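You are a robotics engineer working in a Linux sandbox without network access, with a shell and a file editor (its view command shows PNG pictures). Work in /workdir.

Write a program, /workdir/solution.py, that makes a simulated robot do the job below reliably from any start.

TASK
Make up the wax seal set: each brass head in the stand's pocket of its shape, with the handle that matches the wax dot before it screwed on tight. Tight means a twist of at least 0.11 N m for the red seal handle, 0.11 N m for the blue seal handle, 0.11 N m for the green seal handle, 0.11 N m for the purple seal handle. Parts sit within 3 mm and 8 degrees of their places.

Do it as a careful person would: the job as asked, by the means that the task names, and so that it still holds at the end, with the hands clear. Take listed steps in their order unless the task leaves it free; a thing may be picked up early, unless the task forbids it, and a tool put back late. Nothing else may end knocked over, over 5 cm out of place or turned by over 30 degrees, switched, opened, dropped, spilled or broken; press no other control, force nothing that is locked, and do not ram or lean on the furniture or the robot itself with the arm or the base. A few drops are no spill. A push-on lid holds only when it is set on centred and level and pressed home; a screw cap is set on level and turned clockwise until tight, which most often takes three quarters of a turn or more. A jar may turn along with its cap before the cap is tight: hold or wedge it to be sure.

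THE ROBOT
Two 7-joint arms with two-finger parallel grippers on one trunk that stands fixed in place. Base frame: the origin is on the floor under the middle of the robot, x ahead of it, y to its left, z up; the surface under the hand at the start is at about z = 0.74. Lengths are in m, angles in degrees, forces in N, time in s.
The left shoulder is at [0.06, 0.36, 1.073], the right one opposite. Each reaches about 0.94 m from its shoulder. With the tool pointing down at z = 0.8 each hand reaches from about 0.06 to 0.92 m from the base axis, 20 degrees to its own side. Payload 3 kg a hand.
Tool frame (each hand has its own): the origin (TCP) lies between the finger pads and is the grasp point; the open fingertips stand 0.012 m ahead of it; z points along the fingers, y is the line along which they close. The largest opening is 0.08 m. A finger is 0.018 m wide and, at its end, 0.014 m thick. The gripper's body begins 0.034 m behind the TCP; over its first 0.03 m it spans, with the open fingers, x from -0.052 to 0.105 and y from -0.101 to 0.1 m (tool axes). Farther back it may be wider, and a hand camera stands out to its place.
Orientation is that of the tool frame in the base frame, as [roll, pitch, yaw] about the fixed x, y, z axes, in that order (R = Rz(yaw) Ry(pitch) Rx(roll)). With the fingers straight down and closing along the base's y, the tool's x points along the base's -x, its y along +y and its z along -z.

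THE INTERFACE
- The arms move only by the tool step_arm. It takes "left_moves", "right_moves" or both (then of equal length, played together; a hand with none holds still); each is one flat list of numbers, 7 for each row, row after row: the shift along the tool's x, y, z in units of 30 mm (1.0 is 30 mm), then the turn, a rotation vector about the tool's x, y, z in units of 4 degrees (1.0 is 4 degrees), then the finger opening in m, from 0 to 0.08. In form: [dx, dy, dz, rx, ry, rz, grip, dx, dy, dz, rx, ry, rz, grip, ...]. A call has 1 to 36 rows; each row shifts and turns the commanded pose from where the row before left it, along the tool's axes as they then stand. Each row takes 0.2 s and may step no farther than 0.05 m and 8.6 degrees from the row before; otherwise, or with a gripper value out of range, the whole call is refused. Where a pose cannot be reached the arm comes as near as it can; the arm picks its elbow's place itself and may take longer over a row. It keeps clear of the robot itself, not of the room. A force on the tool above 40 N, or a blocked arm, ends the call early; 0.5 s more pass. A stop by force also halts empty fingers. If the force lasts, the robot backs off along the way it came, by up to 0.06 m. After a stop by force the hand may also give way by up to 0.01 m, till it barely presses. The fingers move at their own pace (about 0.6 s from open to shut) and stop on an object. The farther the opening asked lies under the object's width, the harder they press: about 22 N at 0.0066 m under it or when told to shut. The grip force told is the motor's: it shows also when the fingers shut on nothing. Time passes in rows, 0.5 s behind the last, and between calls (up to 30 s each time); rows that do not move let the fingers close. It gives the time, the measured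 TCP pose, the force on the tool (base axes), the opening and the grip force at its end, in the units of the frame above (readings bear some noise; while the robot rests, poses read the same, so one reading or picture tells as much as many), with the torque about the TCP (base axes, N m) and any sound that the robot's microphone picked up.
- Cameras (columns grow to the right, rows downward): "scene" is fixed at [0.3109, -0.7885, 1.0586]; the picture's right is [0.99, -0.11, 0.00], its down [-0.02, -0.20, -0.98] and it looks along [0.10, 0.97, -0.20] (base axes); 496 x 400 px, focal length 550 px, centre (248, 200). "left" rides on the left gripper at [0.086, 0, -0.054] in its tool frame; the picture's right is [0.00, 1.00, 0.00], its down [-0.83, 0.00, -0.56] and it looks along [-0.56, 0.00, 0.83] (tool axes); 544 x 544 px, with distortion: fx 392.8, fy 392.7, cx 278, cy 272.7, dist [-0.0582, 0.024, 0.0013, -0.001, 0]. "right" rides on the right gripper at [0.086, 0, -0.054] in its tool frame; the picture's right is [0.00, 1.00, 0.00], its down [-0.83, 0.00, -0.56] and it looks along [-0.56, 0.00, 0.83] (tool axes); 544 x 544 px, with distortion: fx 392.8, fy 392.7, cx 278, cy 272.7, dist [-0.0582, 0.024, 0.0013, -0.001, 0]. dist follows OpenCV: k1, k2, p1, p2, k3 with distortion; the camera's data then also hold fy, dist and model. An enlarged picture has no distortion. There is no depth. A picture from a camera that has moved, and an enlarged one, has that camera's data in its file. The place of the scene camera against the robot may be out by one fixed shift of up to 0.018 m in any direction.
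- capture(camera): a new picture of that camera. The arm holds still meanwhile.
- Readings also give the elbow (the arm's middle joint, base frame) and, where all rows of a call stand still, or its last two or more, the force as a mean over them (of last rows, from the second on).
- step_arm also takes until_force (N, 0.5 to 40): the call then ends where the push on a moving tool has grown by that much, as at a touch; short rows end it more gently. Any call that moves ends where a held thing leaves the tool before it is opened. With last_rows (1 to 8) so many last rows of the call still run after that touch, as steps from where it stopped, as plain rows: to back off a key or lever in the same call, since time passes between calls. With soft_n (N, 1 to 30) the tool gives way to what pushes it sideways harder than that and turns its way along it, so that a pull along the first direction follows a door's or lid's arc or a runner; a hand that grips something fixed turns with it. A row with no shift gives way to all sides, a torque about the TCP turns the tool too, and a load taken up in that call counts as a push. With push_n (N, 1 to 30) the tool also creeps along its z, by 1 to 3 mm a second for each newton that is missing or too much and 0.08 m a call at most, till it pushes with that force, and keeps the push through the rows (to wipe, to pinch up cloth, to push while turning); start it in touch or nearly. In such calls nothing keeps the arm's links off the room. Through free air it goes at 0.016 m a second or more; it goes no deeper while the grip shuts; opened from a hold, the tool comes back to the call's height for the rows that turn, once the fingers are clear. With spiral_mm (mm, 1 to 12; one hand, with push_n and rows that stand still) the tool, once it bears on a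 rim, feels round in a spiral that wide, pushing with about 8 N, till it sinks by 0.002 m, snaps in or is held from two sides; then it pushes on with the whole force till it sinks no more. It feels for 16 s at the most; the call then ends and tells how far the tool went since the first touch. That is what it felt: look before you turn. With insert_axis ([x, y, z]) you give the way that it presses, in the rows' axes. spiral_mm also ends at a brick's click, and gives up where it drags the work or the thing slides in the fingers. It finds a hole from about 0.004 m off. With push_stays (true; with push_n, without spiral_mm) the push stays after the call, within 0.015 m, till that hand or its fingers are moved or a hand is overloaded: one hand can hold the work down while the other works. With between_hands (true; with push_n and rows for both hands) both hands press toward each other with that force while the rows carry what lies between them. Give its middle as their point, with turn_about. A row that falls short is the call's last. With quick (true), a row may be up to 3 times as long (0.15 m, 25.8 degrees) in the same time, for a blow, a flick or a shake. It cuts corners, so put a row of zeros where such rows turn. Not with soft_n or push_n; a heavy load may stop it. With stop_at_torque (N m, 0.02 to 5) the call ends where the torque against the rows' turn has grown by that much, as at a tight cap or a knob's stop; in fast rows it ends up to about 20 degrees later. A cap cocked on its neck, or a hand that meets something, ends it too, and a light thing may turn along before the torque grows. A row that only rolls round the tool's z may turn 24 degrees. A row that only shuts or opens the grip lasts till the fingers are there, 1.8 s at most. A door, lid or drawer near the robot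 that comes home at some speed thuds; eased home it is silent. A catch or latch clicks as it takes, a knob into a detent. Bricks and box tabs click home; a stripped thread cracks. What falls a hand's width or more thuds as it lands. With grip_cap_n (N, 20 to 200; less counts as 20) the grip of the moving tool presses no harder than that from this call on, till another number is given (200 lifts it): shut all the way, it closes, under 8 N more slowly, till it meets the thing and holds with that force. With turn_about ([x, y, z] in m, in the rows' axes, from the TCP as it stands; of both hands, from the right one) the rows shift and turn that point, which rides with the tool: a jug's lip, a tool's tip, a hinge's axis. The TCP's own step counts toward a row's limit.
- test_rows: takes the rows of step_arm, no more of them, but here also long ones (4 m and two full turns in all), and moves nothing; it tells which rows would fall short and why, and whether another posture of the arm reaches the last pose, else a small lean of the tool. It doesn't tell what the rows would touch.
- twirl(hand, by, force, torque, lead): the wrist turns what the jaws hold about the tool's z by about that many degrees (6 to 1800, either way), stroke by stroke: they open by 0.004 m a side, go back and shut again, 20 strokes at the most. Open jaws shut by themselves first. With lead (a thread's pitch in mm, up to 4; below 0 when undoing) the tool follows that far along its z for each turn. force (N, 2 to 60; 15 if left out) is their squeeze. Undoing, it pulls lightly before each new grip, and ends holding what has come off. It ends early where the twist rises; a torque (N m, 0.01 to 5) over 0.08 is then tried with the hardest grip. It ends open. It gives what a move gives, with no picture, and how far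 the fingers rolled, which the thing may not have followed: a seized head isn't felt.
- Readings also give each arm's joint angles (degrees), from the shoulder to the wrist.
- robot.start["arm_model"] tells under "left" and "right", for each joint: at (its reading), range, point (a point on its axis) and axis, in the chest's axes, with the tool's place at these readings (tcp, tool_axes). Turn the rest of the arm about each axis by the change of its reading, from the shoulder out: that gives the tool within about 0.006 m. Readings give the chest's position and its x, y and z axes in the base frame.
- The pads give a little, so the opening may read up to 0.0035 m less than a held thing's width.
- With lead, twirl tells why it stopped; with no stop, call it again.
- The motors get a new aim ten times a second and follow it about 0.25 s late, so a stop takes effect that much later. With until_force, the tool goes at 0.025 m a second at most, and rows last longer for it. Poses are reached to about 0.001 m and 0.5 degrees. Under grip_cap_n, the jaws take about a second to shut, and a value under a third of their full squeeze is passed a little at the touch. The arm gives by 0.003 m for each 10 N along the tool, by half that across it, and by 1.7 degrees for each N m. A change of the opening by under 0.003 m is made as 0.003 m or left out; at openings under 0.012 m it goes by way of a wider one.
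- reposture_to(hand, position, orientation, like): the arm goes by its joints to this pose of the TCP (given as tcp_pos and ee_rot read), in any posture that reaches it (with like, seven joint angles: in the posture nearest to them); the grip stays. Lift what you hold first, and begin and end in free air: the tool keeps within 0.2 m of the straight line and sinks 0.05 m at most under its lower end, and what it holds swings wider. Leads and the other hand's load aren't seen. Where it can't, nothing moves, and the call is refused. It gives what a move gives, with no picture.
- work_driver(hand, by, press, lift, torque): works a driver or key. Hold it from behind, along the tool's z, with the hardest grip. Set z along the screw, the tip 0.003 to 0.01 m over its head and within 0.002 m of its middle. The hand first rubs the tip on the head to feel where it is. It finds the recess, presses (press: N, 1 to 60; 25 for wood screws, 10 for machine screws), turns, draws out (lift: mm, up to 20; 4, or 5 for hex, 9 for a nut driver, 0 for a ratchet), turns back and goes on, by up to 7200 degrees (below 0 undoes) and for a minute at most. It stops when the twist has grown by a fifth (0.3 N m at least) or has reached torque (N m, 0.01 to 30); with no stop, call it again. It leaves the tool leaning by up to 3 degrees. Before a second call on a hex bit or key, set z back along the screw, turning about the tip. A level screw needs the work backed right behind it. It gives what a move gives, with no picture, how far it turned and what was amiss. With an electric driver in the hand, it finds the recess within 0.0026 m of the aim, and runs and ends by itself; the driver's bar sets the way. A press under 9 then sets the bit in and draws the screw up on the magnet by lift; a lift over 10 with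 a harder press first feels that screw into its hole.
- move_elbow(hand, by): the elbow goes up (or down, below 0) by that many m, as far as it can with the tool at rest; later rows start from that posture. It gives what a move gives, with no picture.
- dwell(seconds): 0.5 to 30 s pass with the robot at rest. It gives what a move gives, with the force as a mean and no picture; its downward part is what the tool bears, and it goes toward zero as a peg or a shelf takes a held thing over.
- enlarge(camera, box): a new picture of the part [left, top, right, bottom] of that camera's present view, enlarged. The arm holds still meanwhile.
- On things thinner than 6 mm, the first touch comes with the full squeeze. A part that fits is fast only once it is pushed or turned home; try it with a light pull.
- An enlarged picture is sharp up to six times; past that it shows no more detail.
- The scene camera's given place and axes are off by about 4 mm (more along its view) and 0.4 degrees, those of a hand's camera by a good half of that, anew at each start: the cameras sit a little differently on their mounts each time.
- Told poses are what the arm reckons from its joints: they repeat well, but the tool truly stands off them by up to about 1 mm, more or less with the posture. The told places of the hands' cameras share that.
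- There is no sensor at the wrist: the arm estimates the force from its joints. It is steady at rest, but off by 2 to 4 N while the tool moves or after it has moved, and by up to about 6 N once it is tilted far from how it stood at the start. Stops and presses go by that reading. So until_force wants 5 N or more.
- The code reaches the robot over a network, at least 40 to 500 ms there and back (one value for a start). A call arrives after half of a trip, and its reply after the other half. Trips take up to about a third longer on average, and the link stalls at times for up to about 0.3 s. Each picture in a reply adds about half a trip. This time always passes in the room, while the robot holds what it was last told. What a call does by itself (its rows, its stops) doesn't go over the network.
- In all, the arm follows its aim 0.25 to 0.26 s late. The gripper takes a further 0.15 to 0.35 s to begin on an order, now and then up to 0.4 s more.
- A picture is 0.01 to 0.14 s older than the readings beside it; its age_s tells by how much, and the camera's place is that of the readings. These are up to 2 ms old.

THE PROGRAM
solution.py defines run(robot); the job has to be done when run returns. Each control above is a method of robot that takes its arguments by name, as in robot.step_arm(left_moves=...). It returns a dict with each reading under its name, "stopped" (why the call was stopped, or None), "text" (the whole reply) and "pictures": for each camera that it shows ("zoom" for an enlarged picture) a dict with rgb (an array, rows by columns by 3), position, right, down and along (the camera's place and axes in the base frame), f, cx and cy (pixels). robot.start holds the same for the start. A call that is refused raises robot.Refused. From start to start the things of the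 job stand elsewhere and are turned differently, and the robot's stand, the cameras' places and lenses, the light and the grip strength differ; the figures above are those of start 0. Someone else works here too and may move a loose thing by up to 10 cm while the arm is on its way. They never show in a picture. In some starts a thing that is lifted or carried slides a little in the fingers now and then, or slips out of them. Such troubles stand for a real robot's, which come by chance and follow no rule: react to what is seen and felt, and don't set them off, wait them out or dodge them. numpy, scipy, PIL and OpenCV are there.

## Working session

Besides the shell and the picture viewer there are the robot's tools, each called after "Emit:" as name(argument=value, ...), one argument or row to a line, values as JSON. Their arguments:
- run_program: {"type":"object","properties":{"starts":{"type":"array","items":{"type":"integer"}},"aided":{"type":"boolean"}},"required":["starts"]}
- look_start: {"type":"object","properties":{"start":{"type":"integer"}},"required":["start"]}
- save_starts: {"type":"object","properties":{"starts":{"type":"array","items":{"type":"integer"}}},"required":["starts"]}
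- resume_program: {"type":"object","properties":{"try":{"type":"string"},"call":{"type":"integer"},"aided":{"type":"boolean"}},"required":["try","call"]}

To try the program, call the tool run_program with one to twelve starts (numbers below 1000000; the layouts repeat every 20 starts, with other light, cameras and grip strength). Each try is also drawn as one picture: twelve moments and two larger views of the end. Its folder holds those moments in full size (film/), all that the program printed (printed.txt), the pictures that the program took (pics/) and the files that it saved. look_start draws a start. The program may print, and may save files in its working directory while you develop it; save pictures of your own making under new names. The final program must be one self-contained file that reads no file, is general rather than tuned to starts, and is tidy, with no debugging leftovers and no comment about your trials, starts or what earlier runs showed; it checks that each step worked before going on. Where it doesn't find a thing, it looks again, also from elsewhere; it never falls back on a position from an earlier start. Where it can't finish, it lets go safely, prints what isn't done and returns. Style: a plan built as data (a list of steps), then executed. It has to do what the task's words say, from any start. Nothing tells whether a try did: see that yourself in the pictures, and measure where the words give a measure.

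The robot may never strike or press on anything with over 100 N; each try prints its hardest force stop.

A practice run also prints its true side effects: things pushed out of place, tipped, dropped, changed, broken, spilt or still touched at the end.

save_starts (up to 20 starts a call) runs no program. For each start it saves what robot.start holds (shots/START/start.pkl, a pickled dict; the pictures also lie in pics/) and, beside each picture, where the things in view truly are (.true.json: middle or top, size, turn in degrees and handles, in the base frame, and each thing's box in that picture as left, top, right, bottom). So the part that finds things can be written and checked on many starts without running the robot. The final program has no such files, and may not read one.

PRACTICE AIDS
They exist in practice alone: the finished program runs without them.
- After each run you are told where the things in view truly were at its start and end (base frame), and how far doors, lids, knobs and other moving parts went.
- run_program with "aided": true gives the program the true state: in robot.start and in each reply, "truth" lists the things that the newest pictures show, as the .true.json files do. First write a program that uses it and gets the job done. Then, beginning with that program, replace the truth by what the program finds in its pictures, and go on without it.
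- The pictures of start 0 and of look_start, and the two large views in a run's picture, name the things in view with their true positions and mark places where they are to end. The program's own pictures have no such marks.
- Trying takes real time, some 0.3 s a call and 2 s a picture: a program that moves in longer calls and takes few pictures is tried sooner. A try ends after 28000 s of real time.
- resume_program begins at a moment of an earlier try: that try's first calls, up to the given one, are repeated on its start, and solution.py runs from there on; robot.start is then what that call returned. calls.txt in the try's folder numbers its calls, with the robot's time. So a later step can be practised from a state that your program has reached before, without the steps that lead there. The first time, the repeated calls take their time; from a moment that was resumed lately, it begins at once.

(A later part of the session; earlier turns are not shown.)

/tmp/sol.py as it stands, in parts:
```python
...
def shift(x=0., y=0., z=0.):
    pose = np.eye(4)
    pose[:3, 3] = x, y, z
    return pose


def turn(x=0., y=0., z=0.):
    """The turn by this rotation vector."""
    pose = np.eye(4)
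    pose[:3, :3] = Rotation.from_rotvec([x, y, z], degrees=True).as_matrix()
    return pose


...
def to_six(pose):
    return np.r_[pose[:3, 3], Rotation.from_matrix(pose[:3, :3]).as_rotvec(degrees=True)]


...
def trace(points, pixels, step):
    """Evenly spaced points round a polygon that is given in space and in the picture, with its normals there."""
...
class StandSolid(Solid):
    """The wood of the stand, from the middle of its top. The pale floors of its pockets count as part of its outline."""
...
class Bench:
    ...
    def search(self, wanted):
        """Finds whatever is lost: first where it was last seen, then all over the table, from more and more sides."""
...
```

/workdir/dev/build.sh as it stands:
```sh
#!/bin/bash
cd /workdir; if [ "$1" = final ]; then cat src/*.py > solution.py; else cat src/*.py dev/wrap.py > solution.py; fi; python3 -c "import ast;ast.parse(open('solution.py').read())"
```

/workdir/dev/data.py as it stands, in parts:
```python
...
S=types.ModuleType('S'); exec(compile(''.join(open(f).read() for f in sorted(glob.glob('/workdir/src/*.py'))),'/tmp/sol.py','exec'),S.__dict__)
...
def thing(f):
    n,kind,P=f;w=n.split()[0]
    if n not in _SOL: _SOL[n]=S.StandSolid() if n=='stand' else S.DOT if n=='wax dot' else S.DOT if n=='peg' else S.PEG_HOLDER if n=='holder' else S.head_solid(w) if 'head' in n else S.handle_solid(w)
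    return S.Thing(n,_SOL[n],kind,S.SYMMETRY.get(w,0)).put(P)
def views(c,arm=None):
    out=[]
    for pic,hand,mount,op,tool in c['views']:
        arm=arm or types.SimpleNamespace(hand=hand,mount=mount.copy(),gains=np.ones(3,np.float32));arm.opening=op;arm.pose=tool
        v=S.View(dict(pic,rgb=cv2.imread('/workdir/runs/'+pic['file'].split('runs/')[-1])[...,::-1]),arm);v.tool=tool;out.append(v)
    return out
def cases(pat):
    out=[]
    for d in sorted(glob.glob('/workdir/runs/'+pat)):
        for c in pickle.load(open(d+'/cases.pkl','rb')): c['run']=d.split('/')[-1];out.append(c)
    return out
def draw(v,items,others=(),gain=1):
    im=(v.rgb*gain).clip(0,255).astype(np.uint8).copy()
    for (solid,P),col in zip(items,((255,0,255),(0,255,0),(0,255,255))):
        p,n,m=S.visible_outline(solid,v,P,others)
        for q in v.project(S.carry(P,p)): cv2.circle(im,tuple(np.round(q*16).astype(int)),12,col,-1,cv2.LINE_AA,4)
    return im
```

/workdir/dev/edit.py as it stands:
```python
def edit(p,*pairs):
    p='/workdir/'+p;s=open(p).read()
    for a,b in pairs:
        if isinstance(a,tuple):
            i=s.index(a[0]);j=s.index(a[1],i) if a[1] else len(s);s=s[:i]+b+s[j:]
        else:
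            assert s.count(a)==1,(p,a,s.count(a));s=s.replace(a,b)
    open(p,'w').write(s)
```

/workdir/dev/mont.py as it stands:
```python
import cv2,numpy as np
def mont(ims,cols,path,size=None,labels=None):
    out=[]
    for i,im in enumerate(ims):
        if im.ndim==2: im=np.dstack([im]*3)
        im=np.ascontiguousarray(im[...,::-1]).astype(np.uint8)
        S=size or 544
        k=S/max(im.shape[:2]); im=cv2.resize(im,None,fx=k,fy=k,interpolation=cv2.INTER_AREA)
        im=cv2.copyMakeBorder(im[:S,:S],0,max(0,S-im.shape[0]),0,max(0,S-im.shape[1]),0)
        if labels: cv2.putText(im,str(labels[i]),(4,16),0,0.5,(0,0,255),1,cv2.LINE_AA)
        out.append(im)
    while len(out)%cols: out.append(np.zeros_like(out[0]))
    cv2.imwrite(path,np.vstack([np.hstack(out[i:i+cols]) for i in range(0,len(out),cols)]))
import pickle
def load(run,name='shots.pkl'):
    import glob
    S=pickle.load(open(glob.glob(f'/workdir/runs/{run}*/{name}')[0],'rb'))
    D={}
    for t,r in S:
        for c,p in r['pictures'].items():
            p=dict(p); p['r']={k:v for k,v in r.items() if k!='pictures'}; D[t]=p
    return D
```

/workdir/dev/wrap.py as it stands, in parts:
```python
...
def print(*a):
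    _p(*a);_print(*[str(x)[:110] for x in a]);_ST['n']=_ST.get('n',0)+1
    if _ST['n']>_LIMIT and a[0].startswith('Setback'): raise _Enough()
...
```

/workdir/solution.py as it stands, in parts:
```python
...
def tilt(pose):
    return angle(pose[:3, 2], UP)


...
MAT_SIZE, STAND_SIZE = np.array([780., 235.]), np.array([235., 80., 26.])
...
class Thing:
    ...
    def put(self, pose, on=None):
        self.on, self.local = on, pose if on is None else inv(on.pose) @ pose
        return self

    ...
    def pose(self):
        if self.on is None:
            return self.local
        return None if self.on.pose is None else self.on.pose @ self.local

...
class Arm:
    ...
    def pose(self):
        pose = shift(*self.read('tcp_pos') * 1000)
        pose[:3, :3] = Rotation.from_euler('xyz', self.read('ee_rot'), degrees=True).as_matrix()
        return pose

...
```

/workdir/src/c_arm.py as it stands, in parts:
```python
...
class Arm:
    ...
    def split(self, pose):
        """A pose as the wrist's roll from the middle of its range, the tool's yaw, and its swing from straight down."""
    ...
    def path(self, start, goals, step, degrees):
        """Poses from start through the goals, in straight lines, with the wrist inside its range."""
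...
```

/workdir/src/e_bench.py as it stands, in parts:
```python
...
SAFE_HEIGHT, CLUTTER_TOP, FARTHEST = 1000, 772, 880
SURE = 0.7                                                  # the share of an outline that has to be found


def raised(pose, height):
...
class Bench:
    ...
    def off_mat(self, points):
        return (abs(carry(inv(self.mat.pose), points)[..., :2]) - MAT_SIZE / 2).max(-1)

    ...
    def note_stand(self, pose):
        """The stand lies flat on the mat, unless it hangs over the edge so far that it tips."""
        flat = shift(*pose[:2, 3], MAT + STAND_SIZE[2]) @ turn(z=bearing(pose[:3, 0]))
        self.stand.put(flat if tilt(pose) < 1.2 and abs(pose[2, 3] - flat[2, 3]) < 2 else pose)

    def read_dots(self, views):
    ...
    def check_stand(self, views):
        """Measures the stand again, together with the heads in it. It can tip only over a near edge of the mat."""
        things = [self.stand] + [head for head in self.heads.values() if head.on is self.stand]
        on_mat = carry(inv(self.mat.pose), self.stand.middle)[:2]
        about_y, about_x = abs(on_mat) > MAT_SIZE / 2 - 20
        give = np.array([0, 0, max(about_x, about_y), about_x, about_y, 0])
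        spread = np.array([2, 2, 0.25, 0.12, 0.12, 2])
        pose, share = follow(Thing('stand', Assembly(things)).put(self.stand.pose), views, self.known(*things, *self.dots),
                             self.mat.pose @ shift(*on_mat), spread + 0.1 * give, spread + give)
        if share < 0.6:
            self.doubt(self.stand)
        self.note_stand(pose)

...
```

View /workdir/runs/027_start66/film.png

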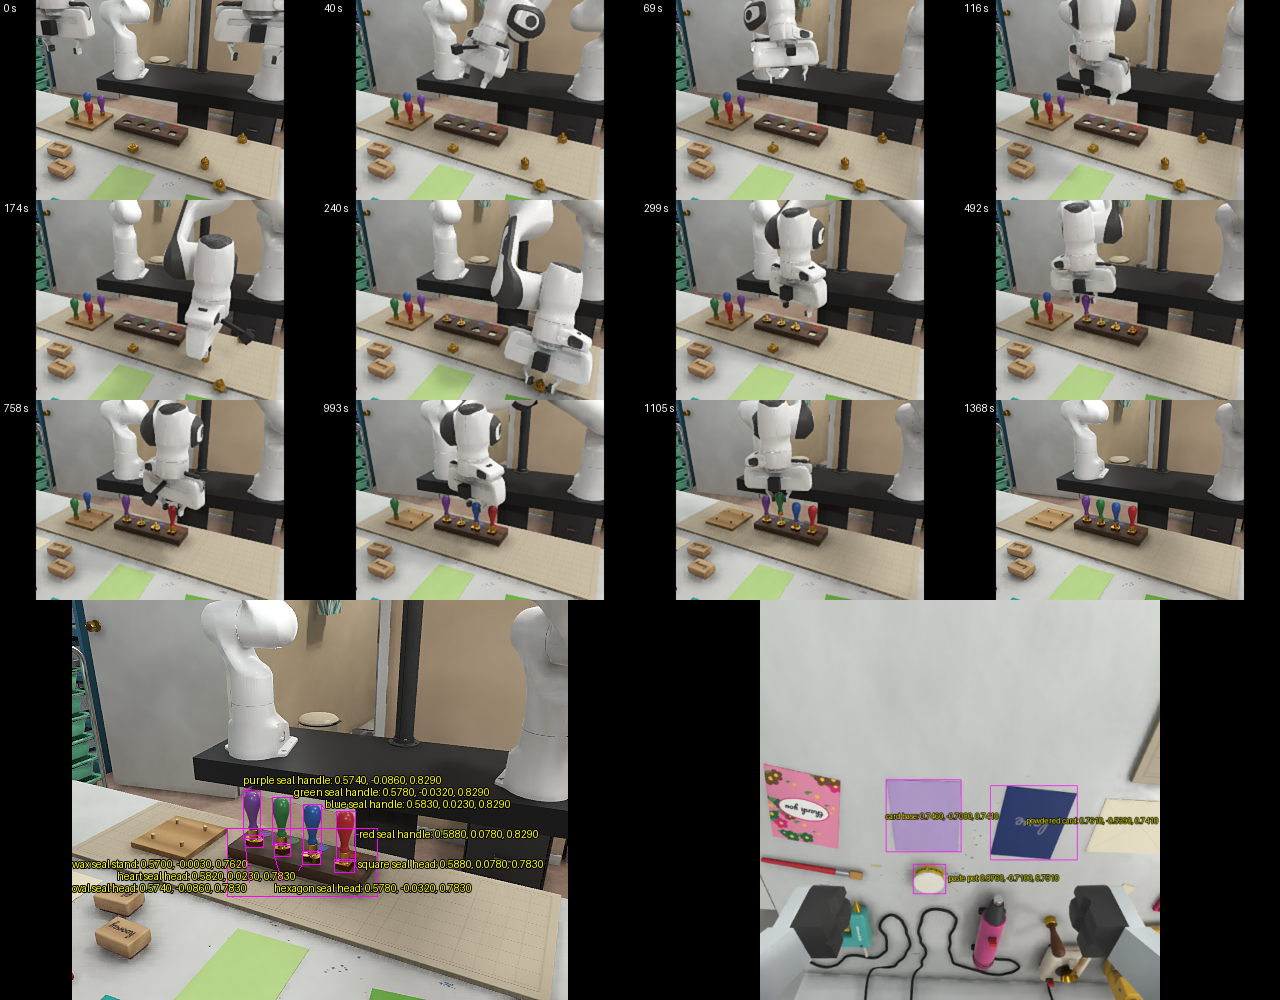

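```bash
cd /workdir; sed -n 1,99p runs/027_start66/trace.txt | grep -v "twirl\|STOP\|ease" | cut -c1-190; for d in runs/02[167]*; do echo $d $(grep MOVE $d/trace.txt | grep -v "> mat" | sed 's/.*rest \([0-9]*\) .*/\1/' | tr '\n' ' '); done
```

```text
  18   40 calib 0.96 [ 0.77 -1.34  2.79 -0.01 -0.03  0.51] [569.17  -3.82 774.53   0.13  -0.09 -95.09]
  28   69 calib 0.97 [-0.2   0.03  1.33  0.23  0.38 -0.5 ] [569.39  -3.09 774.49   0.09  -0.05 -94.24]
  33   84 inspect [ 609. -209.  805.] 0.93 ('red handle', 'tilt 0.3 z 760.3', '')
  37   93 inspect [ 537. -271.  805.] 0.91 ('blue handle', 'tilt 0.3 z 760.6', '')
  41  102 inspect [ 604. -276.  805.] 0.89 ('green handle', 'tilt 0.4 z 760.6', '')
  45  112 inspect [ 542. -205.  805.] 0.92 ('purple handle', 'tilt 0.3 z 761.3', '')
  49  121 inspect [679. -10. 762.] 1.00 ('square head', 'tilt 0.8 z 748.7', '')
  54  136 inspect [672. 199. 762.] 0.95 ('oval head', 'tilt 0.2 z 748.6', '')
  58  146 inspect [734. 249. 762.] 0.89 ('heart head', 'tilt 29.9 z 746.3', '')
  62  156 inspect [514. 282. 762.] 0.96 ('hexagon head', 'tilt 0.4 z 747.6', '')
  64  156 MOVE oval head left -> stand take [676. 200. 778.] roll -36 lean 0 s 642 put [574. -86. 797.] roll 67 lean 0 s 684 rest 0 g 0.0 op 28 cpu 0.1
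  66  163   check oval head 1.00 [-0.84  1.85  0.    0.    0.   -0.28]  
  78  178   follow oval head held 0.93 [-0.24 -0.26  1.34  0.1  -0.69  1.5 ] 
  78  178   follow stand  0.97 [-0.32  0.43 -1.05  0.31 -0.28 -0.72] 
  91  191   let go [ 0.01 -0.25  8.95 -0.29 -0.19 -0.01] F [-1.1  1.9  0.1] op 13.6
  97  196   follow stand  0.96 [-0.03 -0.1  -1.    0.19  0.04 -0.02] 
  97  196   check oval head 0.95 [-1.    0.45  0.    0.    0.    2.33]  home
  99  196 MOVE hexagon head left -> stand take [514. 282. 778.] roll 33 lean 0 s 469 put [578. -31. 797.] roll 62 lean 0 s 652 rest 0 g 0.0 op 28 cpu 0.1
 101  201   check hexagon head 0.91 [-1.16  0.87  0.    0.    0.    0.6 ]  
 113  216   follow hexagon head held 0.89 [-0.49 -0.98  1.12 -0.2  -0.54  1.51] 
 113  216   follow stand  0.84 [-0.14 -0.03 -1.4   0.23 -0.13  0.01] 
 120  224   let go [ 0.26 -0.15  8.93  0.02 -0.25 -0.26] F [ 0.3  1.5 -0.5] op 13.6
 126  229   follow stand  0.87 [-0.1  -0.08 -1.13  0.24  0.04 -0.05] 
 126  229   check hexagon head 0.99 [-1.12  0.46  0.    0.    0.    0.93]  home
 128  229 MOVE heart head left -> mat take [740. 250. 757.] roll 44 lean 20 s 628 put [631. 200. 767.] roll -7 lean 30 s 537 rest 20 g 0.0 op 39 cpu 0.3
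 130  234   check heart head 0.78 [-1.96  1.12 -1.09  0.04 -0.3  -0.17]  
 142  251   let go [ 86.38 -69.62 -44.56  21.1   -8.89  45.25] F [ 0.2  1.9 -2.1] op 30.3
 150  263 inspect [631. 200. 770.] 0.94 ('heart head', 'tilt 0.4 z 747.7', '')
 152  263 MOVE heart head left -> stand take [628. 205. 778.] roll -14 lean 0 s 595 put [582.  23. 797.] roll 58 lean 0 s 625 rest 0 g 0.0 op 28 cpu 0.1
 154  270   check heart head 0.91 [-0.49  0.6   0.    0.    0.   -0.08]  
 166  284   follow heart head held 0.89 [-0.63 -0.02  0.91 -0.02 -0.77 -0.1 ] 
 166  284   follow stand  0.86 [-0.28  0.52 -1.17  0.14  0.    0.03] 
 176  294   let go [-0.5  -0.1   9.21 -0.32  0.13 -0.25] F [-0.5  1.4 -1. ] op 13.6
 182  299   follow stand  0.88 [-0.01 -0.27 -0.91  0.14  0.6  -0.  ] 
 182  299   check heart head 0.95 [-0.55  0.35  0.    0.    0.   -0.08]  home
 184  299 MOVE square head left -> stand take [682.  -9. 778.] roll 47 lean 0 s 729 put [587.  78. 797.] roll 53 lean 0 s 601 rest 0 g 0.0 op 28 cpu 0.1
 186  303   check square head 0.95 [-1.71  0.8   0.    0.    0.   -0.55]  
 201  319   follow square head held 0.93 [-0.49 -0.69  1.27 -0.94 -0.64  0.01] 
 201  319   follow stand  0.83 [-0.17  0.33 -0.67 -0.34  0.18  0.17] 
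 208  327   let go [-0.12 -0.02  9.36  0.06 -0.04 -0.2 ] F [ 0.   0.5 -1.3] op 13.6
 214  332   follow stand  0.92 [-0.57  0.03 -0.82 -0.06  0.63 -0.23] 
 214  332   check square head 0.95 [-0.69  0.32  0.    0.    0.   -0.11]  home
 217  338 MOVE purple handle right -> oval head take [ 541. -204.  823.] roll -18 lean 0 s 507 put [571. -85. 858.] roll -61 lean 0 s 580 rest 0 g 0.0 op 38 cpu 0.3
 219  342   check purple handle 0.85 [ 0.44  0.5   0.    0.    0.   -0.26]  
 234  358   follow purple handle held 0.92 [ 0.22 -0.1   0.46 -0.23  0.11  0.17] 
 234  358   follow stand  0.90 [ 1.47 -0.69 -0.54  0.07  1.73  0.82] 
 234  358   check oval head 0.89 [ 0.37 -0.19 -0.01  0.02 -0.    0.55]  home
 241  366   let go [ 0.16 -0.6   2.75  0.26 -0.46 -0.25] F [1.  1.1 1.5] op 26.9
 247  371   follow stand  0.93 [ 0.08 -0.07 -0.04 -0.08  0.59 -0.2 ] 
 247  371   check oval head 0.89 [-0.3   0.11  0.01 -0.06 -0.   -1.41]  home
 247  371   gap 3.92 share 0.95 [   0.     -0.     25.72    0.      0.   -119.77] head [  -0.23   -1.      0.     -0.     -0.   -178.53] 
 250  374   follow stand  0.94 [-0.01 -0.18  0.25  0.07  0.44  0.06] 
 250  374   check oval head 0.93 [-0.1   0.03  0.   -0.01  0.   -0.12]  home
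 250  374   gap 3.48 share 0.92 [   0.      0.     25.28    0.     -0.   -119.8 ] head [  -0.26   -1.1     0.      0.     -0.   -178.65] 
 267  560   let go [-0.56 -0.34  2.87  0.03  0.35 11.89] F [ 0.1  1.2 -0.9] op 40.5
 274  567   follow stand  0.93 [-0.15 -0.02  0.16  0.05  0.41  0.01] 
 274  567   check oval head 0.89 [ 0.04 -0.02 -0.   -0.15  0.   -2.66]  home
 274  567   gap -4.90 share 0.87 [   0.      0.     16.9    -0.     -0.   -119.85] head [ -0.24  -1.06   0.     0.     0.   178.69] 
 276  567 MOVE red handle right -> square head take [ 605. -210.  823.] roll -29 lean 0 s 567 put [591.  78. 857.] roll -73 lean 3 s 697 rest 3 g 0.0 op 38 cpu 0.3
 278  570   check red handle 0.94 [ 0.32  0.02  0.    0.    0.   -0.98]  
 290  587   follow red handle held 0.90 [ 0.27 -0.32  0.16 -0.33 -0.1   0.1 ] 
 290  587   follow stand  0.92 [ 0.79 -0.33  0.8  -0.03  0.01 -0.  ] 
 290  587   check square head 0.97 [-0.04  0.33  0.    0.03 -0.    0.57]  home
 297  595   let go [-0.57  0.08  2.59  0.05  0.29  0.02] F [ 0.2 -0.2  1.7] op 27.5
 303  600   follow stand  0.91 [ 0.11 -0.21 -0.19  0.05  0.1   0.03] 
 303  600   check square head 0.98 [-0.59 -0.04  0.03 -0.01  0.   -0.23]  home
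 303  600   gap 2.03 share 0.81 [  -0.      0.     23.83   -0.     -0.   -105.05] head [  -0.26   -1.42    0.     -0.      0.   -179.58] 
 307  611   follow stand  0.96 [-2.27  1.37 -0.93  0.53 -0.11 -0.76] 
 307  611   check square head 1.00 [-0.17 -0.14  0.01 -0.05  0.01 -0.86]  home
 307  611   gap 1.70 share 0.90 [   0.      0.     23.5     0.      0.   -105.06] head [ -0.1   -1.58  -0.    -0.     0.   179.57] 
 321  776   let go [ 0.37 -0.31  2.36 -0.4  -0.47 22.91] F [ 0.5  0.2 -1.6] op 41.1
 328  784   follow stand  0.95 [ 0.11  0.12 -0.12  0.01 -0.01  0.02] 
 328  784   check square head 0.98 [ 0.97 -0.06 -0.05 -0.04  0.01 -0.79]  home
 328  784   gap -6.11 share 0.92 [   0.      0.     15.69   -0.     -0.   -105.05] head [ -0.13  -0.61   0.    -0.    -0.   178.78] 
runs/021_start40 0 0 0 0 0 0 0 0 0
runs/021_start41 0 0 0 0 0 0 0 0
runs/021_start42 0 0 0 0 0 0 0 0
runs/021_start43 0 0 0 0 0 0 0 0
runs/021_start44 4 5 4 4 4 4 4 4 4
runs/021_start45 0 0 0 0 0 0 0 0
runs/021_start46 0 0 0 0 0 0 0 0
runs/021_start47 0 0 0 0 0 0 0 0
runs/021_start48 0 0 0 0 0 0 0 0 0 0
runs/021_start49 0 0 0 0 0 0 0 0
runs/021_start50 0 0 0 0 0 0 0 0 0
runs/021_start51 0 0
runs/026_start1200 0 0 0 0 0 0 0 0 0
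runs/026_start52 0 0 0 0 0 0 0 0 0
runs/026_start53 0 0 0 0 0 0 0 0
runs/026_start54 0 0 0 0 0 0 0 0 0 0
runs/026_start55 0 0 0 0 0 0 0 0
runs/026_start56 0 0 0 0 0 0 0 0
runs/026_start57 0 0 0 0 0 0 0 0
runs/026_start58 0 0 0 0 0 0 0 0
runs/026_start59 0 0 0 0 0 0 0 0 0
runs/026_start60 0 0 0 0 0 0 0 0
runs/026_start65 0 0 0 0 0 0 0 0
runs/026_start71 0 0 0 0 0 0 0 0
runs/027_start59 0 0 0 0 0 0 0 0
runs/027_start61 0 0 0 0 0 0 0 0
runs/027_start62 0 0 0 0 0 0 0 0
runs/027_start63 0 0 0 0 0 0 0 0
runs/027_start64 4 4 4 4 4 4 4 4
runs/027_start66 0 0 0 0 0 3 3 4 4 4
runs/027_start67 0 0 0 0 0 0 0 0
runs/027_start68 0 0 0 0 0 0 0 0
runs/027_start69 0 0 0 0 0 0 0 0 0 0 0
runs/027_start70 0 0 0 0 0 0 0 0
runs/027_start73 0 0 0 0 0 0 0 0 0
runs/027_start79 0 0 0 0 0 0 0 0
```

```bash
cd /workdir; cat dev/tmat.py; cat dev/replay.py; ls dev; ls runs/027_start66/pics | head -12; ls runs | head -40 | tr '\n' ' '
```

```text
from surv import *
rng=np.random.default_rng(int(sys.argv[1]));aug=int(sys.argv[1])>0
pp=S.place_pattern;keep={}
def place_pattern(maps,pattern,radius,yaws,z):
    keep['m']=maps,pattern;return pp(maps,pattern,radius,yaws,z)
S.place_pattern=place_pattern
seen=set();ims=[]
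for d in runs():
    s=int(d.split('start')[1])
    if s in seen: continue
    seen.add(s);V=zooms(d,4)
    if aug:
        G={h:np.exp(rng.uniform(-1,1,3)*[.17,0,.13]+rng.uniform(-.4,.35)) for h in('left','right')}
        for v in V:
            a='raw' if hasattr(v,'raw') else 'rgb';setattr(v,a,np.minimum(getattr(v,a)*G[v.arm.hand]+rng.normal(0,1,(544,544,3)),255).astype(np.float32))
    P=S.find_mat(V);e=S.to_six(S.inv(truemat(s))@P)
    (m,),pat=keep['m'];half=int(430/3);ar=np.stack(np.meshgrid(*[np.arange(-half,half+1)*3.]*2,indexing='ij'),-1)
    w=pat(*np.moveaxis(ar@P[:2,:2],-1,0))[0];sc=cv2.filter2D(m.astype(np.float32),-1,w.astype(np.float32),borderType=cv2.BORDER_CONSTANT)/abs(w).sum()
    own=S.carry(S.inv(P),S.layer(S.GRID.reshape(-1,2),749)).reshape(*S.GRID.shape[:2],3)
    print(s,e[[0,1,5]].round(1),'%.0f %.0f %.0f'%(sc.max()*1e4,sc[abs(own[...,1])>20].max()*1e4,sc[abs(own[...,0])>25].max()*1e4),end=' | ')
    if s in(0,14,18,51,44,19): ims.append((128+m*4000).clip(0,255))
mont(ims,3,'/workdir/v/a.png',450)
"""Replays a recorded run with that run's own solution.py, and stores the arguments of each follow/recognise call."""
import sys,glob,pickle,types,copy,os,re
import numpy as np,cv2
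class Done(BaseException): pass
class Fake:
    class Refused(Exception): pass
    def __init__(s,d):
        s.log=pickle.load(open(d+'/log.pkl','rb'));s.start=s.log[0][2];s.i=0
        s.pics=sorted(glob.glob(d+'/pics/*_zoom.png'),key=lambda f:int(os.path.basename(f).split('_')[0]));s.k=0
    def __getattr__(s,n):
        def f(**k):
            s.i+=1
            if s.i>=len(s.log): raise Done()
            m,_,r=s.log[s.i]
            if m!=n: print('diverged at',s.i,m,n);raise Done()
            if isinstance(r,str): raise s.Refused(r)
            r=copy.deepcopy(r)
            if n=='enlarge': r['pictures']['zoom']['rgb']=cv2.imread(s.pics[s.k])[...,::-1].copy();r['pictures']['zoom']['file']=s.pics[s.k];s.k+=1
            return r
        return f
def freeze(t): return (t.name,t.kind,None if t.pose is None else t.pose.copy())
def replay(d):
    M=types.ModuleType('M');exec(compile(open(d+'/solution.py').read(),d+'/solution.py','exec'),M.__dict__);M._ST['offline']=True;M._print=lambda *a:None
    rb=Fake(d);cases=[];vi=M.View.__init__
    def init(s,p,a): vi(s,p,a);s.pic={k:v for k,v in p.items() if k!='rgb'};s.op=a.opening;s.tool=a.pose
    M.View.__init__=init
    def vs(views): return [(v.pic,v.arm.hand,v.arm.mount.copy(),v.op,v.tool) for v in views]
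    def tr(): return copy.deepcopy(M._ST['R'].truth)
    fo,re_,fi=M.follow,M.recognise,M.fit
    def follow(t,views,others,*a,**k):
        r=fo(t,views,others,*a,**k);cases.append(dict(fn='follow',call=rb.i,thing=freeze(t),views=vs(views),others=[freeze(o) for o in others],args=a,kw=k,out=r,truth=tr()));return r
    def recognise(things,views,place,others):
        r=re_(things,views,place,others);cases.append(dict(fn='recognise',call=rb.i,things=[t.name for t in things],views=vs(views),place=place,others=[freeze(o) for o in others],out=(r[0],r[1] and r[1].name,r[2]),truth=tr()));return r
    def fit(solid,views,guess,*a,**k):
        v=vs(views);r=fi(solid,views,guess,*a,**k)
        if k.get('calibrate'): cases.append(dict(fn='calib',call=rb.i,views=v,guess=guess,out=r,truth=tr()))
        if sys._getframe(1).f_code.co_name in('check','measure','thread_left'):
            L=sys._getframe(1).f_locals;cases.append(dict(fn=sys._getframe(1).f_code.co_name.replace('measure','check'),call=rb.i,thing=freeze(L.get('part') or L.get('handle')),views=v,others=[freeze(o) for o in a[1]],args=a[:1],kw=k,out=r,truth=tr()))
        return r
    M.follow,M.recognise,M.fit=follow,recognise,fit
    try: M.run(rb)
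    except Done: pass
    pickle.dump(cases,open(d+'/cases.pkl','wb'));return M,cases
if __name__=='__main__':
    for d in sys.argv[1:]: M,c=replay(d);print(d,len(c),len(M._TR))
base.py
build.sh
cams.py
collect.py
data.py
drops.py
e1.py
e2.py
e3.py
e4.py
e5.py
e6.py
e7.py
e8.py
edit.py
inject.py
m1.py
m2.py
m3.py
m4.py
maps.py
mont.py
moved.py
psim.py
pstuck.py
rec.py
rel.py
replay.py
servo.py
side.py
stat.py
surv.py
t1.py
t10.py
t11.py
t12.py
t13.py
t14.py
t15.py
t16.py
t17.py
t2.py
t3.py
t4.py
t5.py
t6.py
t7.py
t8.py
t9.py
tcol.py
tmat.py
tsurv.py
wrap.py
000_left.json
000_left.png
000_right.json
000_right.png
000_scene.json
000_scene.png
004_zoom.json
004_zoom.png
006_zoom.json
006_zoom.png
010_zoom.json
010_zoom.png
002_start0 003_start12 004_start12 005_start12 006_start12 007_start12 008_start12 009_start12 010_start12 011_start0 011_start1 012_start22 012_start24 012_start25 012_start26 012_start29 012_start31 012_start33 012_start35 012_start37 012_start38 013_start20 014_start12 015_start12 015_start30 016_start1 016_start12 017_start0 017_start12 017_start24 017_start30 017_start31 017_start33 018_start22 018_start25 018_start26 018_start29 018_start35 018_start37 018_start38 
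```

```bash
cd /workdir; cat dev/surv.py; cat dev/tsurv.py; cd dev; OMP_NUM_THREADS=1 timeout 560 python tmat.py 0
```

```text
"""First-survey views (and the stand close views) of all runs that still have pictures, with true mat."""
from data import *
import json,os
def truemat(s):
    T={}
    for f in glob.glob(f'/workdir/shots/{s%20}/pics/*.true.json'):
        j=json.load(open(f))
        for t in (j if isinstance(j,list) else j.get('things')): T[t['name']]=t
    h=T['handle peg holder'];m=T.get('beige project mat')
    if m: 
        d=np.subtract(h['centre'],m['centre']);return S.shift(m['centre'][0]*1e3,m['centre'][1]*1e3,749)@S.turn(z=S.bearing(d)+180)
    return S.shift(h['centre'][0]*1e3,h['centre'][1]*1e3,749)@S.turn(z=h['yaw']+180)@S.shift(235)
def zooms(d,n=12):
    log=pickle.load(open(d+'/log.pkl','rb'));rb=types.SimpleNamespace(start=log[0][2]);rd=dict(rb.start)
    arms={h:S.Arm(rb,h,rd) for h in('left','right')}
    pics=sorted(glob.glob(d+'/pics/*_zoom.png'),key=lambda f:int(os.path.basename(f).split('_')[0]));V=[]
    for m,k,r in log[1:]:
        if m=='step_arm' and not isinstance(r,str): rd.update(r)
        if m=='enlarge':
            p=dict(r['pictures']['zoom'],rgb=cv2.imread(pics[len(V)])[...,::-1].copy());V.append(S.View(p,arms[k['camera']]))
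            if len(V)==n: break
    return V
def runs(): return [d for d in sorted(glob.glob('/workdir/runs/0*')) if os.path.exists(d+'/log.pkl') and glob.glob(d+'/pics/*_zoom.png') and int(d.split('/')[-1][:3])>=17]
if __name__=='__main__':
    for d in runs():
        s=int(d.split('start')[1]);V=zooms(d,4);e=S.to_six(S.inv(truemat(s))@S.find_mat(V));print(d.split('/')[-1],e[[0,1,5]].round(1),end=' | ')
"""mat, balance, stand and patches on the first survey of every run, with random casts (seed>0)"""
from surv import *
rng=np.random.default_rng(int(sys.argv[1]));aug=int(sys.argv[1])>0
seen=set()
for d in runs():
    s=int(d.split('start')[1])
    if s in seen: continue
    seen.add(s);V=zooms(d,12);A={v.arm.hand:v.arm for v in V}
    if aug:
        G={h:np.exp(rng.uniform(-1,1,3)*[.17,0,.13]+rng.uniform(-.4,.3)) for h in A}
        for v in V: v.raw=np.minimum(v.raw*G[v.arm.hand]+rng.normal(0,1,(544,544,3)),255).astype(np.float32)
    M=S.find_mat(V[:4]);e=S.to_six(S.inv(truemat(s))@M)
    for a in A.values(): S.balance_colours(a,V[:4],M)
    P=S.find_stand(V[:4]);o=[]
    for a in A.values(): Q,sh=S.fit(S.StandSolid(),[v for v in V[4:] if v.arm is a],P,(6,6,.7,4,4,4),slide=12,calibrate=True);o.append('%.2f'%sh)
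    tints=[]
    for dot in S.DOTS.values():
        pts=S.carry(Q,dot+S.layer(S.ngon(12,4),0));c=np.vstack([v.sample(v.project(pts)[None])[0][S.unhidden(v,pts,())] for v in V[4:]]);tints.append([np.median(S.tint(c,k)) for k in S.COLOURS])
    t=np.array(tints)
    print(s,'m%.0f s%.0f'%(abs(e).max(),abs(S.to_six(S.inv(P)@Q)).max()),*o,'d%.2f/%.2f'%(np.diag(t).min(),(t-9*np.eye(4)).max()),'' if aug else np.r_[[a.gains[[0,2]] for a in A.values()]].ravel(),end=' | ')
0 [-0.3  3.  -0.1] 213 46 171 | 12 [-1.   0.1 -0.1] 198 42 153 | 24 [-0.   1.   0.2] 189 45 138 | 30 [-1.  2. -0.] 225 53 168 | 31 [1.  1.  0.2] 191 50 139 | 33 [0.  2.  0.3] 189 41 137 | 22 [1.2 1.9 0.4] 188 49 139 | 25 [ 2.1 -1.9 -0.1] 172 46 125 | 26 [2.7 3.2 0.4] 221 51 162 | 29 [0.8 2.1 0.1] 209 47 153 | 35 [-0.2 -2.  -0.1] 190 39 144 | 37 [0.9 2.1 0.1] 207 44 155 | 38 [-2.2  2.9  0.7] 192 45 143 | 1 [3.  0.3 0.1] 200 42 148 | 14 [ 0.5 -3.7 -0. ] 230 54 172 | 15 [-0.2 -2.  -0.1] 203 47 153 | 16 [ 1.1  2.  -0.7] 212 45 153 | 18 [0.8 3.1 0.7] 170 38 127 | 19 [ 0.9 -1.1  0.1] 206 46 151 | 21 [-0.   0.   0.1] 188 43 133 | 3 [ 1.1 -2.9 -0.3] 197 43 153 | 4 [ 0.  -2.   0.2] 218 48 160 | 6 [-0.3  3.   0.4] 220 50 166 | 7 [ 1.1 -1.9 -0. ] 217 50 161 | 8 [3.  0.3 0.9] 185 47 142 | 9 [ 0.8  2.1 -0.4] 199 48 142 | 40 [3.  0.3 0.4] 231 49 172 | 41 [-0.3  3.   0.1] 208 46 148 | 42 [ 0.9 -1.1  0.4] 193 49 140 | 43 [ 1.1 -2.9  0.2] 185 43 147 | 44 [ 0.  -2.  -0.3] 213 46 157 | 45 [-0.9 -2.1  0.9] 174 45 124 | 46 [ 0.   0.  -0.1] 219 50 163 | 47 [-2.   1.1  0. ] 203 52 160 | 48 [-3.3  2.7 -0.1] 209 52 161 | 49 [-1.9 -1.2  0.1] 198 40 149 | 50 [ 2.1 -4.  -0. ] 210 50 166 | 51 [-2.   0.9  0.2] 187 51 128 | 1040 [ 0.3 -3.   0.4] 209 47 157 | 11 [1.  1.  0.2] 203 51 142 | 1200 [0.  0.  0.4] 206 45 149 | 1280 [-3.  -0.3  0.4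] 233 49 174 | 1300 [3.  0.3 0.4] 223 45 166 | 1320 [ 0.   0.  -0.1] 219 43 167 | 1460 [-0.3  3.  -0.1] 218 45 159 | 1760 [0.  0.  0.4] 201 40 157 | 1940 [-0.3  3.  -0.1] 205 44 151 | 1980 [0.  0.  0.4] 222 46 165 | 2120 [0.  0.  0.9] 210 44 156 | 52 [2.2 2.8 0.4] 197 50 143 | 53 [0.  2.  0.3] 201 45 146 | 54 [ 0.4 -0.7 -0.5] 219 50 160 | 55 [ 0.4  4.  -0.1] 208 46 153 | 56 [ 1.1  2.  -0.7] 202 46 150 | 57 [-2.1  1.9  0.6] 195 45 146 | 58 [1.  0.1 0.7] 192 47 145 | 59 [-2.1 -0.9  0.6] 171 38 135 | 60 [ 3.   0.3 -0.1] 214 44 166 | 65 [ 2.1 -1.9  0.4] 197 45 143 | 71 [1.  1.  0.2] 198 50 145 | 61 [-3.  -0.3  0.1] 209 45 151 | 62 [-1.8  2.2 -0.1] 188 49 134 | 63 [ 1.1 -2.9  0.2] 203 47 149 | 64 [ 0.  -2.  -0.3] 186 36 145 | 66 [0.  0.  0.4] 223 52 167 | 67 [1.  1.1 0.5] 220 53 164 | 68 [ 3.3 -2.7  0.4] 206 56 160 | 69 [ 4.1 -0.7  0.1] 203 46 150 | 70 [2.  2.  0.5] 202 48 151 | 73 [-0.  -1.   0.3] 203 43 150 | 79 [ 0.9 -1.1  0.1] 207 42 155 | 
```

```bash
cd /workdir; cat dev/data.py; cd dev; OMP_NUM_THREADS=1 timeout 500 python replay.py ../runs/027_start66; cd ..; python - <<'E'
import glob,re,numpy as np
for d in sorted(glob.glob('runs/02[167]*')):
    A=[[float(x) for x in re.search(r'\[(.*?)\]',l).group(1).split()] for l in open(d+'/trace.txt') if 'follow stand' in l]
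    if not A: continue
    A=np.array(A);t=np.hypot(A[:,3],A[:,4]);print(d[9:],'z %.1f %.1f tilt %.2f %.2f'%(np.median(A[:,2]),abs(A[:,2]).max(),np.median(t),t.max()),end=' | ')
E
```

```text
import sys,glob,pickle,types; sys.path.insert(0,'/workdir/dev')
from mont import mont
import numpy as np,cv2
np.set_printoptions(precision=2,suppress=True,linewidth=200)
S=types.ModuleType('S'); exec(compile(''.join(open(f).read() for f in sorted(glob.glob('/workdir/src/*.py'))),'/tmp/sol.py','exec'),S.__dict__)
open('/tmp/sol.py','w').write(''.join(open(f).read() for f in sorted(glob.glob('/workdir/src/*.py'))))
def sets(): return sorted(glob.glob('/workdir/runs/01[12]_start*'),key=lambda s:int(s.split('start')[1]))
def load(d):
    log=pickle.load(open(d+'/log.pkl','rb'));tags,truth=pickle.load(open(d+'/tags.pkl','rb'))
    rb=types.SimpleNamespace(start=log[0][2]);arms={h:S.Arm(rb,h,dict(rb.start)) for h in('left','right')};V={}
    for tag,i,h,T,op in tags:
        v=S.View(log[i][2]['pictures']['zoom'],arms[h]);v.tool=T;v.opening=op;v.fingers=S.Thing('f',S.Solid([S.box(*c.T) for c in S.finger_boxes(op)])).put(T);V.setdefault(tag.replace(' seal',''),[]).append(v)
    return V,{k.replace(' seal',''):t for k,t in truth.items()},arms

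_SOL={}
def thing(f):
    n,kind,P=f;w=n.split()[0]
    if n not in _SOL: _SOL[n]=S.StandSolid() if n=='stand' else S.DOT if n=='wax dot' else S.DOT if n=='peg' else S.PEG_HOLDER if n=='holder' else S.head_solid(w) if 'head' in n else S.handle_solid(w)
    return S.Thing(n,_SOL[n],kind,S.SYMMETRY.get(w,0)).put(P)
def views(c,arm=None):
    out=[]
    for pic,hand,mount,op,tool in c['views']:
        arm=arm or types.SimpleNamespace(hand=hand,mount=mount.copy(),gains=np.ones(3,np.float32));arm.opening=op;arm.pose=tool
        v=S.View(dict(pic,rgb=cv2.imread('/workdir/runs/'+pic['file'].split('runs/')[-1])[...,::-1]),arm);v.tool=tool;out.append(v)
    return out
def cases(pat):
    out=[]
    for d in sorted(glob.glob('/workdir/runs/'+pat)):
        for c in pickle.load(open(d+'/cases.pkl','rb')): c['run']=d.split('/')[-1];out.append(c)
    return out
def draw(v,items,others=(),gain=1):
    im=(v.rgb*gain).clip(0,255).astype(np.uint8).copy()
    for (solid,P),col in zip(items,((255,0,255),(0,255,0),(0,255,255))):
        p,n,m=S.visible_outline(solid,v,P,others)
        for q in v.project(S.carry(P,p)): cv2.circle(im,tuple(np.round(q*16).astype(int)),12,col,-1,cv2.LINE_AA,4)
    return im
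../runs/027_start66 99 171
start40 z -0.1 0.5 tilt 0.37 0.71 | start41 z -0.2 0.8 tilt 0.19 0.61 | start42 z 0.1 0.5 tilt 0.20 0.59 | start43 z -0.0 0.5 tilt 0.29 0.76 | start44 z 0.0 0.8 tilt 0.22 1.43 | start45 z -0.2 0.8 tilt 0.44 0.82 | start46 z 0.2 0.4 tilt 0.28 0.51 | start47 z -0.0 0.5 tilt 0.33 0.67 | start48 z -0.1 0.5 tilt 0.17 0.33 | start49 z 0.0 0.7 tilt 0.38 0.74 | start50 z 0.2 0.5 tilt 0.20 0.36 | start51 z -0.6 0.7 tilt 0.46 0.50 | start1200 z -0.4 1.4 tilt 0.53 1.09 | start52 z -0.1 0.6 tilt 0.33 0.82 | start53 z -0.2 0.9 tilt 0.43 0.60 | start54 z -0.2 0.9 tilt 0.35 0.64 | start55 z -0.2 0.6 tilt 0.31 0.71 | start56 z 0.2 0.4 tilt 0.25 0.82 | start57 z -0.3 0.7 tilt 0.35 0.53 | start58 z -0.3 0.6 tilt 0.34 0.82 | start59 z 0.1 1.1 tilt 0.44 0.66 | start60 z -0.2 0.8 tilt 0.31 0.76 | start65 z -0.1 0.6 tilt 0.43 0.85 | start71 z -0.3 0.7 tilt 0.58 0.99 | start59 z 0.5 1.4 tilt 0.39 0.64 | start61 z -0.3 0.7 tilt 0.50 0.93 | start62 z -0.0 1.4 tilt 0.23 0.93 | start63 z -0.1 0.5 tilt 0.32 0.69 | start64 z 0.0 0.6 tilt 0.17 1.16 | start66 z -0.2 1.4 tilt 0.26 1.73 | start67 z 0.2 0.5 tilt 0.16 0.43 | start68 z -0.1 0.5 tilt 0.39 0.47 | start69 z -0.1 0.7 tilt 0.36 0.64 | start70 z 0.1 0.8 tilt 0.21 0.46 | start73 z -0.2 0.5 tilt 0.29 0.50 | start79 z 0.1 0.3 tilt 0.14 0.35 | 
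```

```bash
cd /workdir/dev; cat > /tmp/v66.py <<'E'
import sys;sys.path.insert(0,'/workdir/dev')
from data import *
C=[c for c in cases('027_start66') if c['fn']=='follow' and c['thing'][0]=='stand' and c['call'] in(113,234,274)]
T=S.shift(570,-3,775)@S.turn(z=-94.7);ims=[]
for c in C:
    V=views(c);print(c['call'],S.to_six(c['out'][0]),c['out'][1])
    for v in V: ims.append(draw(v,[(S.StandSolid(),c['out'][0]),(S.StandSolid(),T)],[thing(o) for o in c['others']]))
mont(ims,2,'/workdir/v/a.png',544)
E
OMP_NUM_THREADS=1 python /tmp/v66.py
```

```text
113 [568.83  -2.91 773.6    0.28   0.09 -94.97] 0.8385744234800838
234 [569.71  -3.1  774.45  -1.38   1.37 -94.21] 0.9008097165991903
274 [569.88  -3.38 774.81  -2.54   2.5  -94.33] 0.9265402843601895
```

View /workdir/v/a.png

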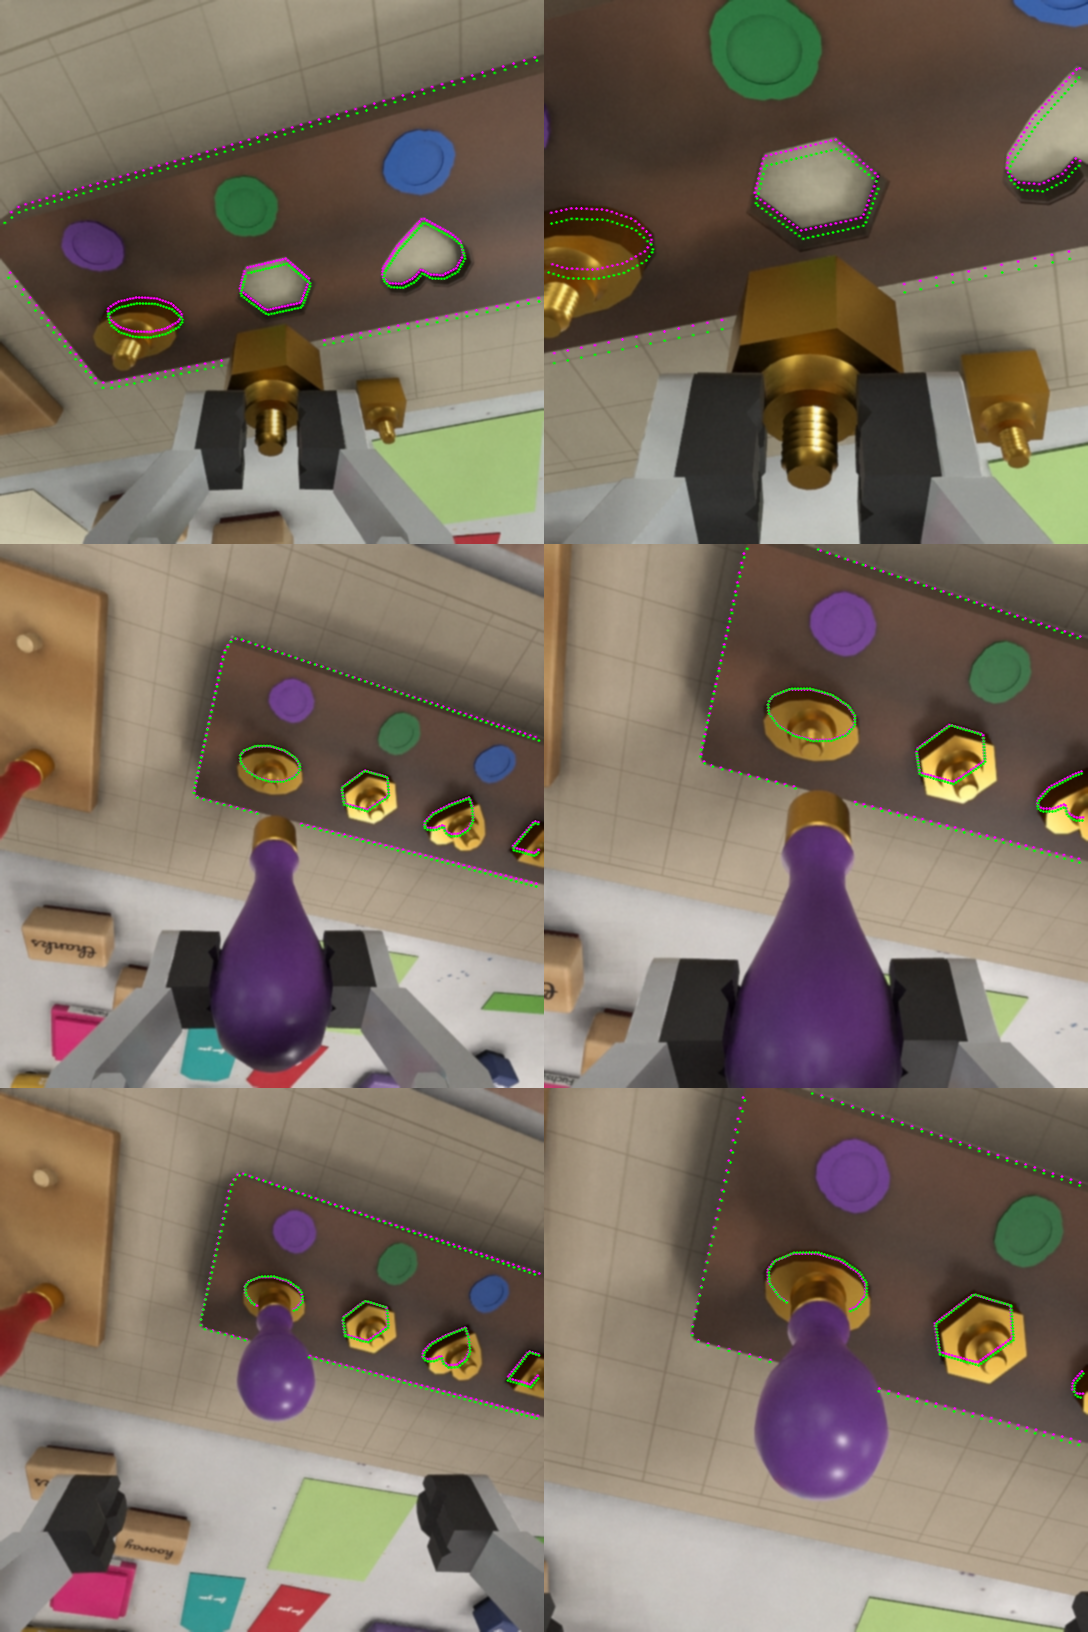

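```bash
cd /workdir; cat > /tmp/e.py <<'E'
import sys; sys.path.insert(0,'dev')
from edit import edit
edit('src/e_bench.py',("""        self.stand.put(flat if tilt(pose) < 1.2 and abs(pose[2, 3] - flat[2, 3]) < 2 else pose)
""","""        tipped = self.off_mat(pose[:3, 3]) > -BRINK and (tilt(pose) > 1.8 or pose[2, 3] < flat[2, 3] - 2.5)
        self.stand.put(pose if tipped else flat)
"""),("abs(on_mat) > MAT_SIZE / 2 - 20","abs(on_mat) > MAT_SIZE / 2 - BRINK"),
("""that has to be found
""","""that has to be found
BRINK = 20                                                  # with its middle this near the mat's edge, the stand may tip
"""))
E
python /tmp/e.py; dev/build.sh; python -c "import solution"; grep -n BRINK solution.py
```

```text
855:BRINK = 20                                                  # with its middle this near the mat's edge, the stand may tip
994:        tipped = self.off_mat(pose[:3, 3]) > -BRINK and (tilt(pose) > 1.8 or pose[2, 3] < flat[2, 3] - 2.5)
1094:        about_y, about_x = abs(on_mat) > MAT_SIZE / 2 - BRINK
```

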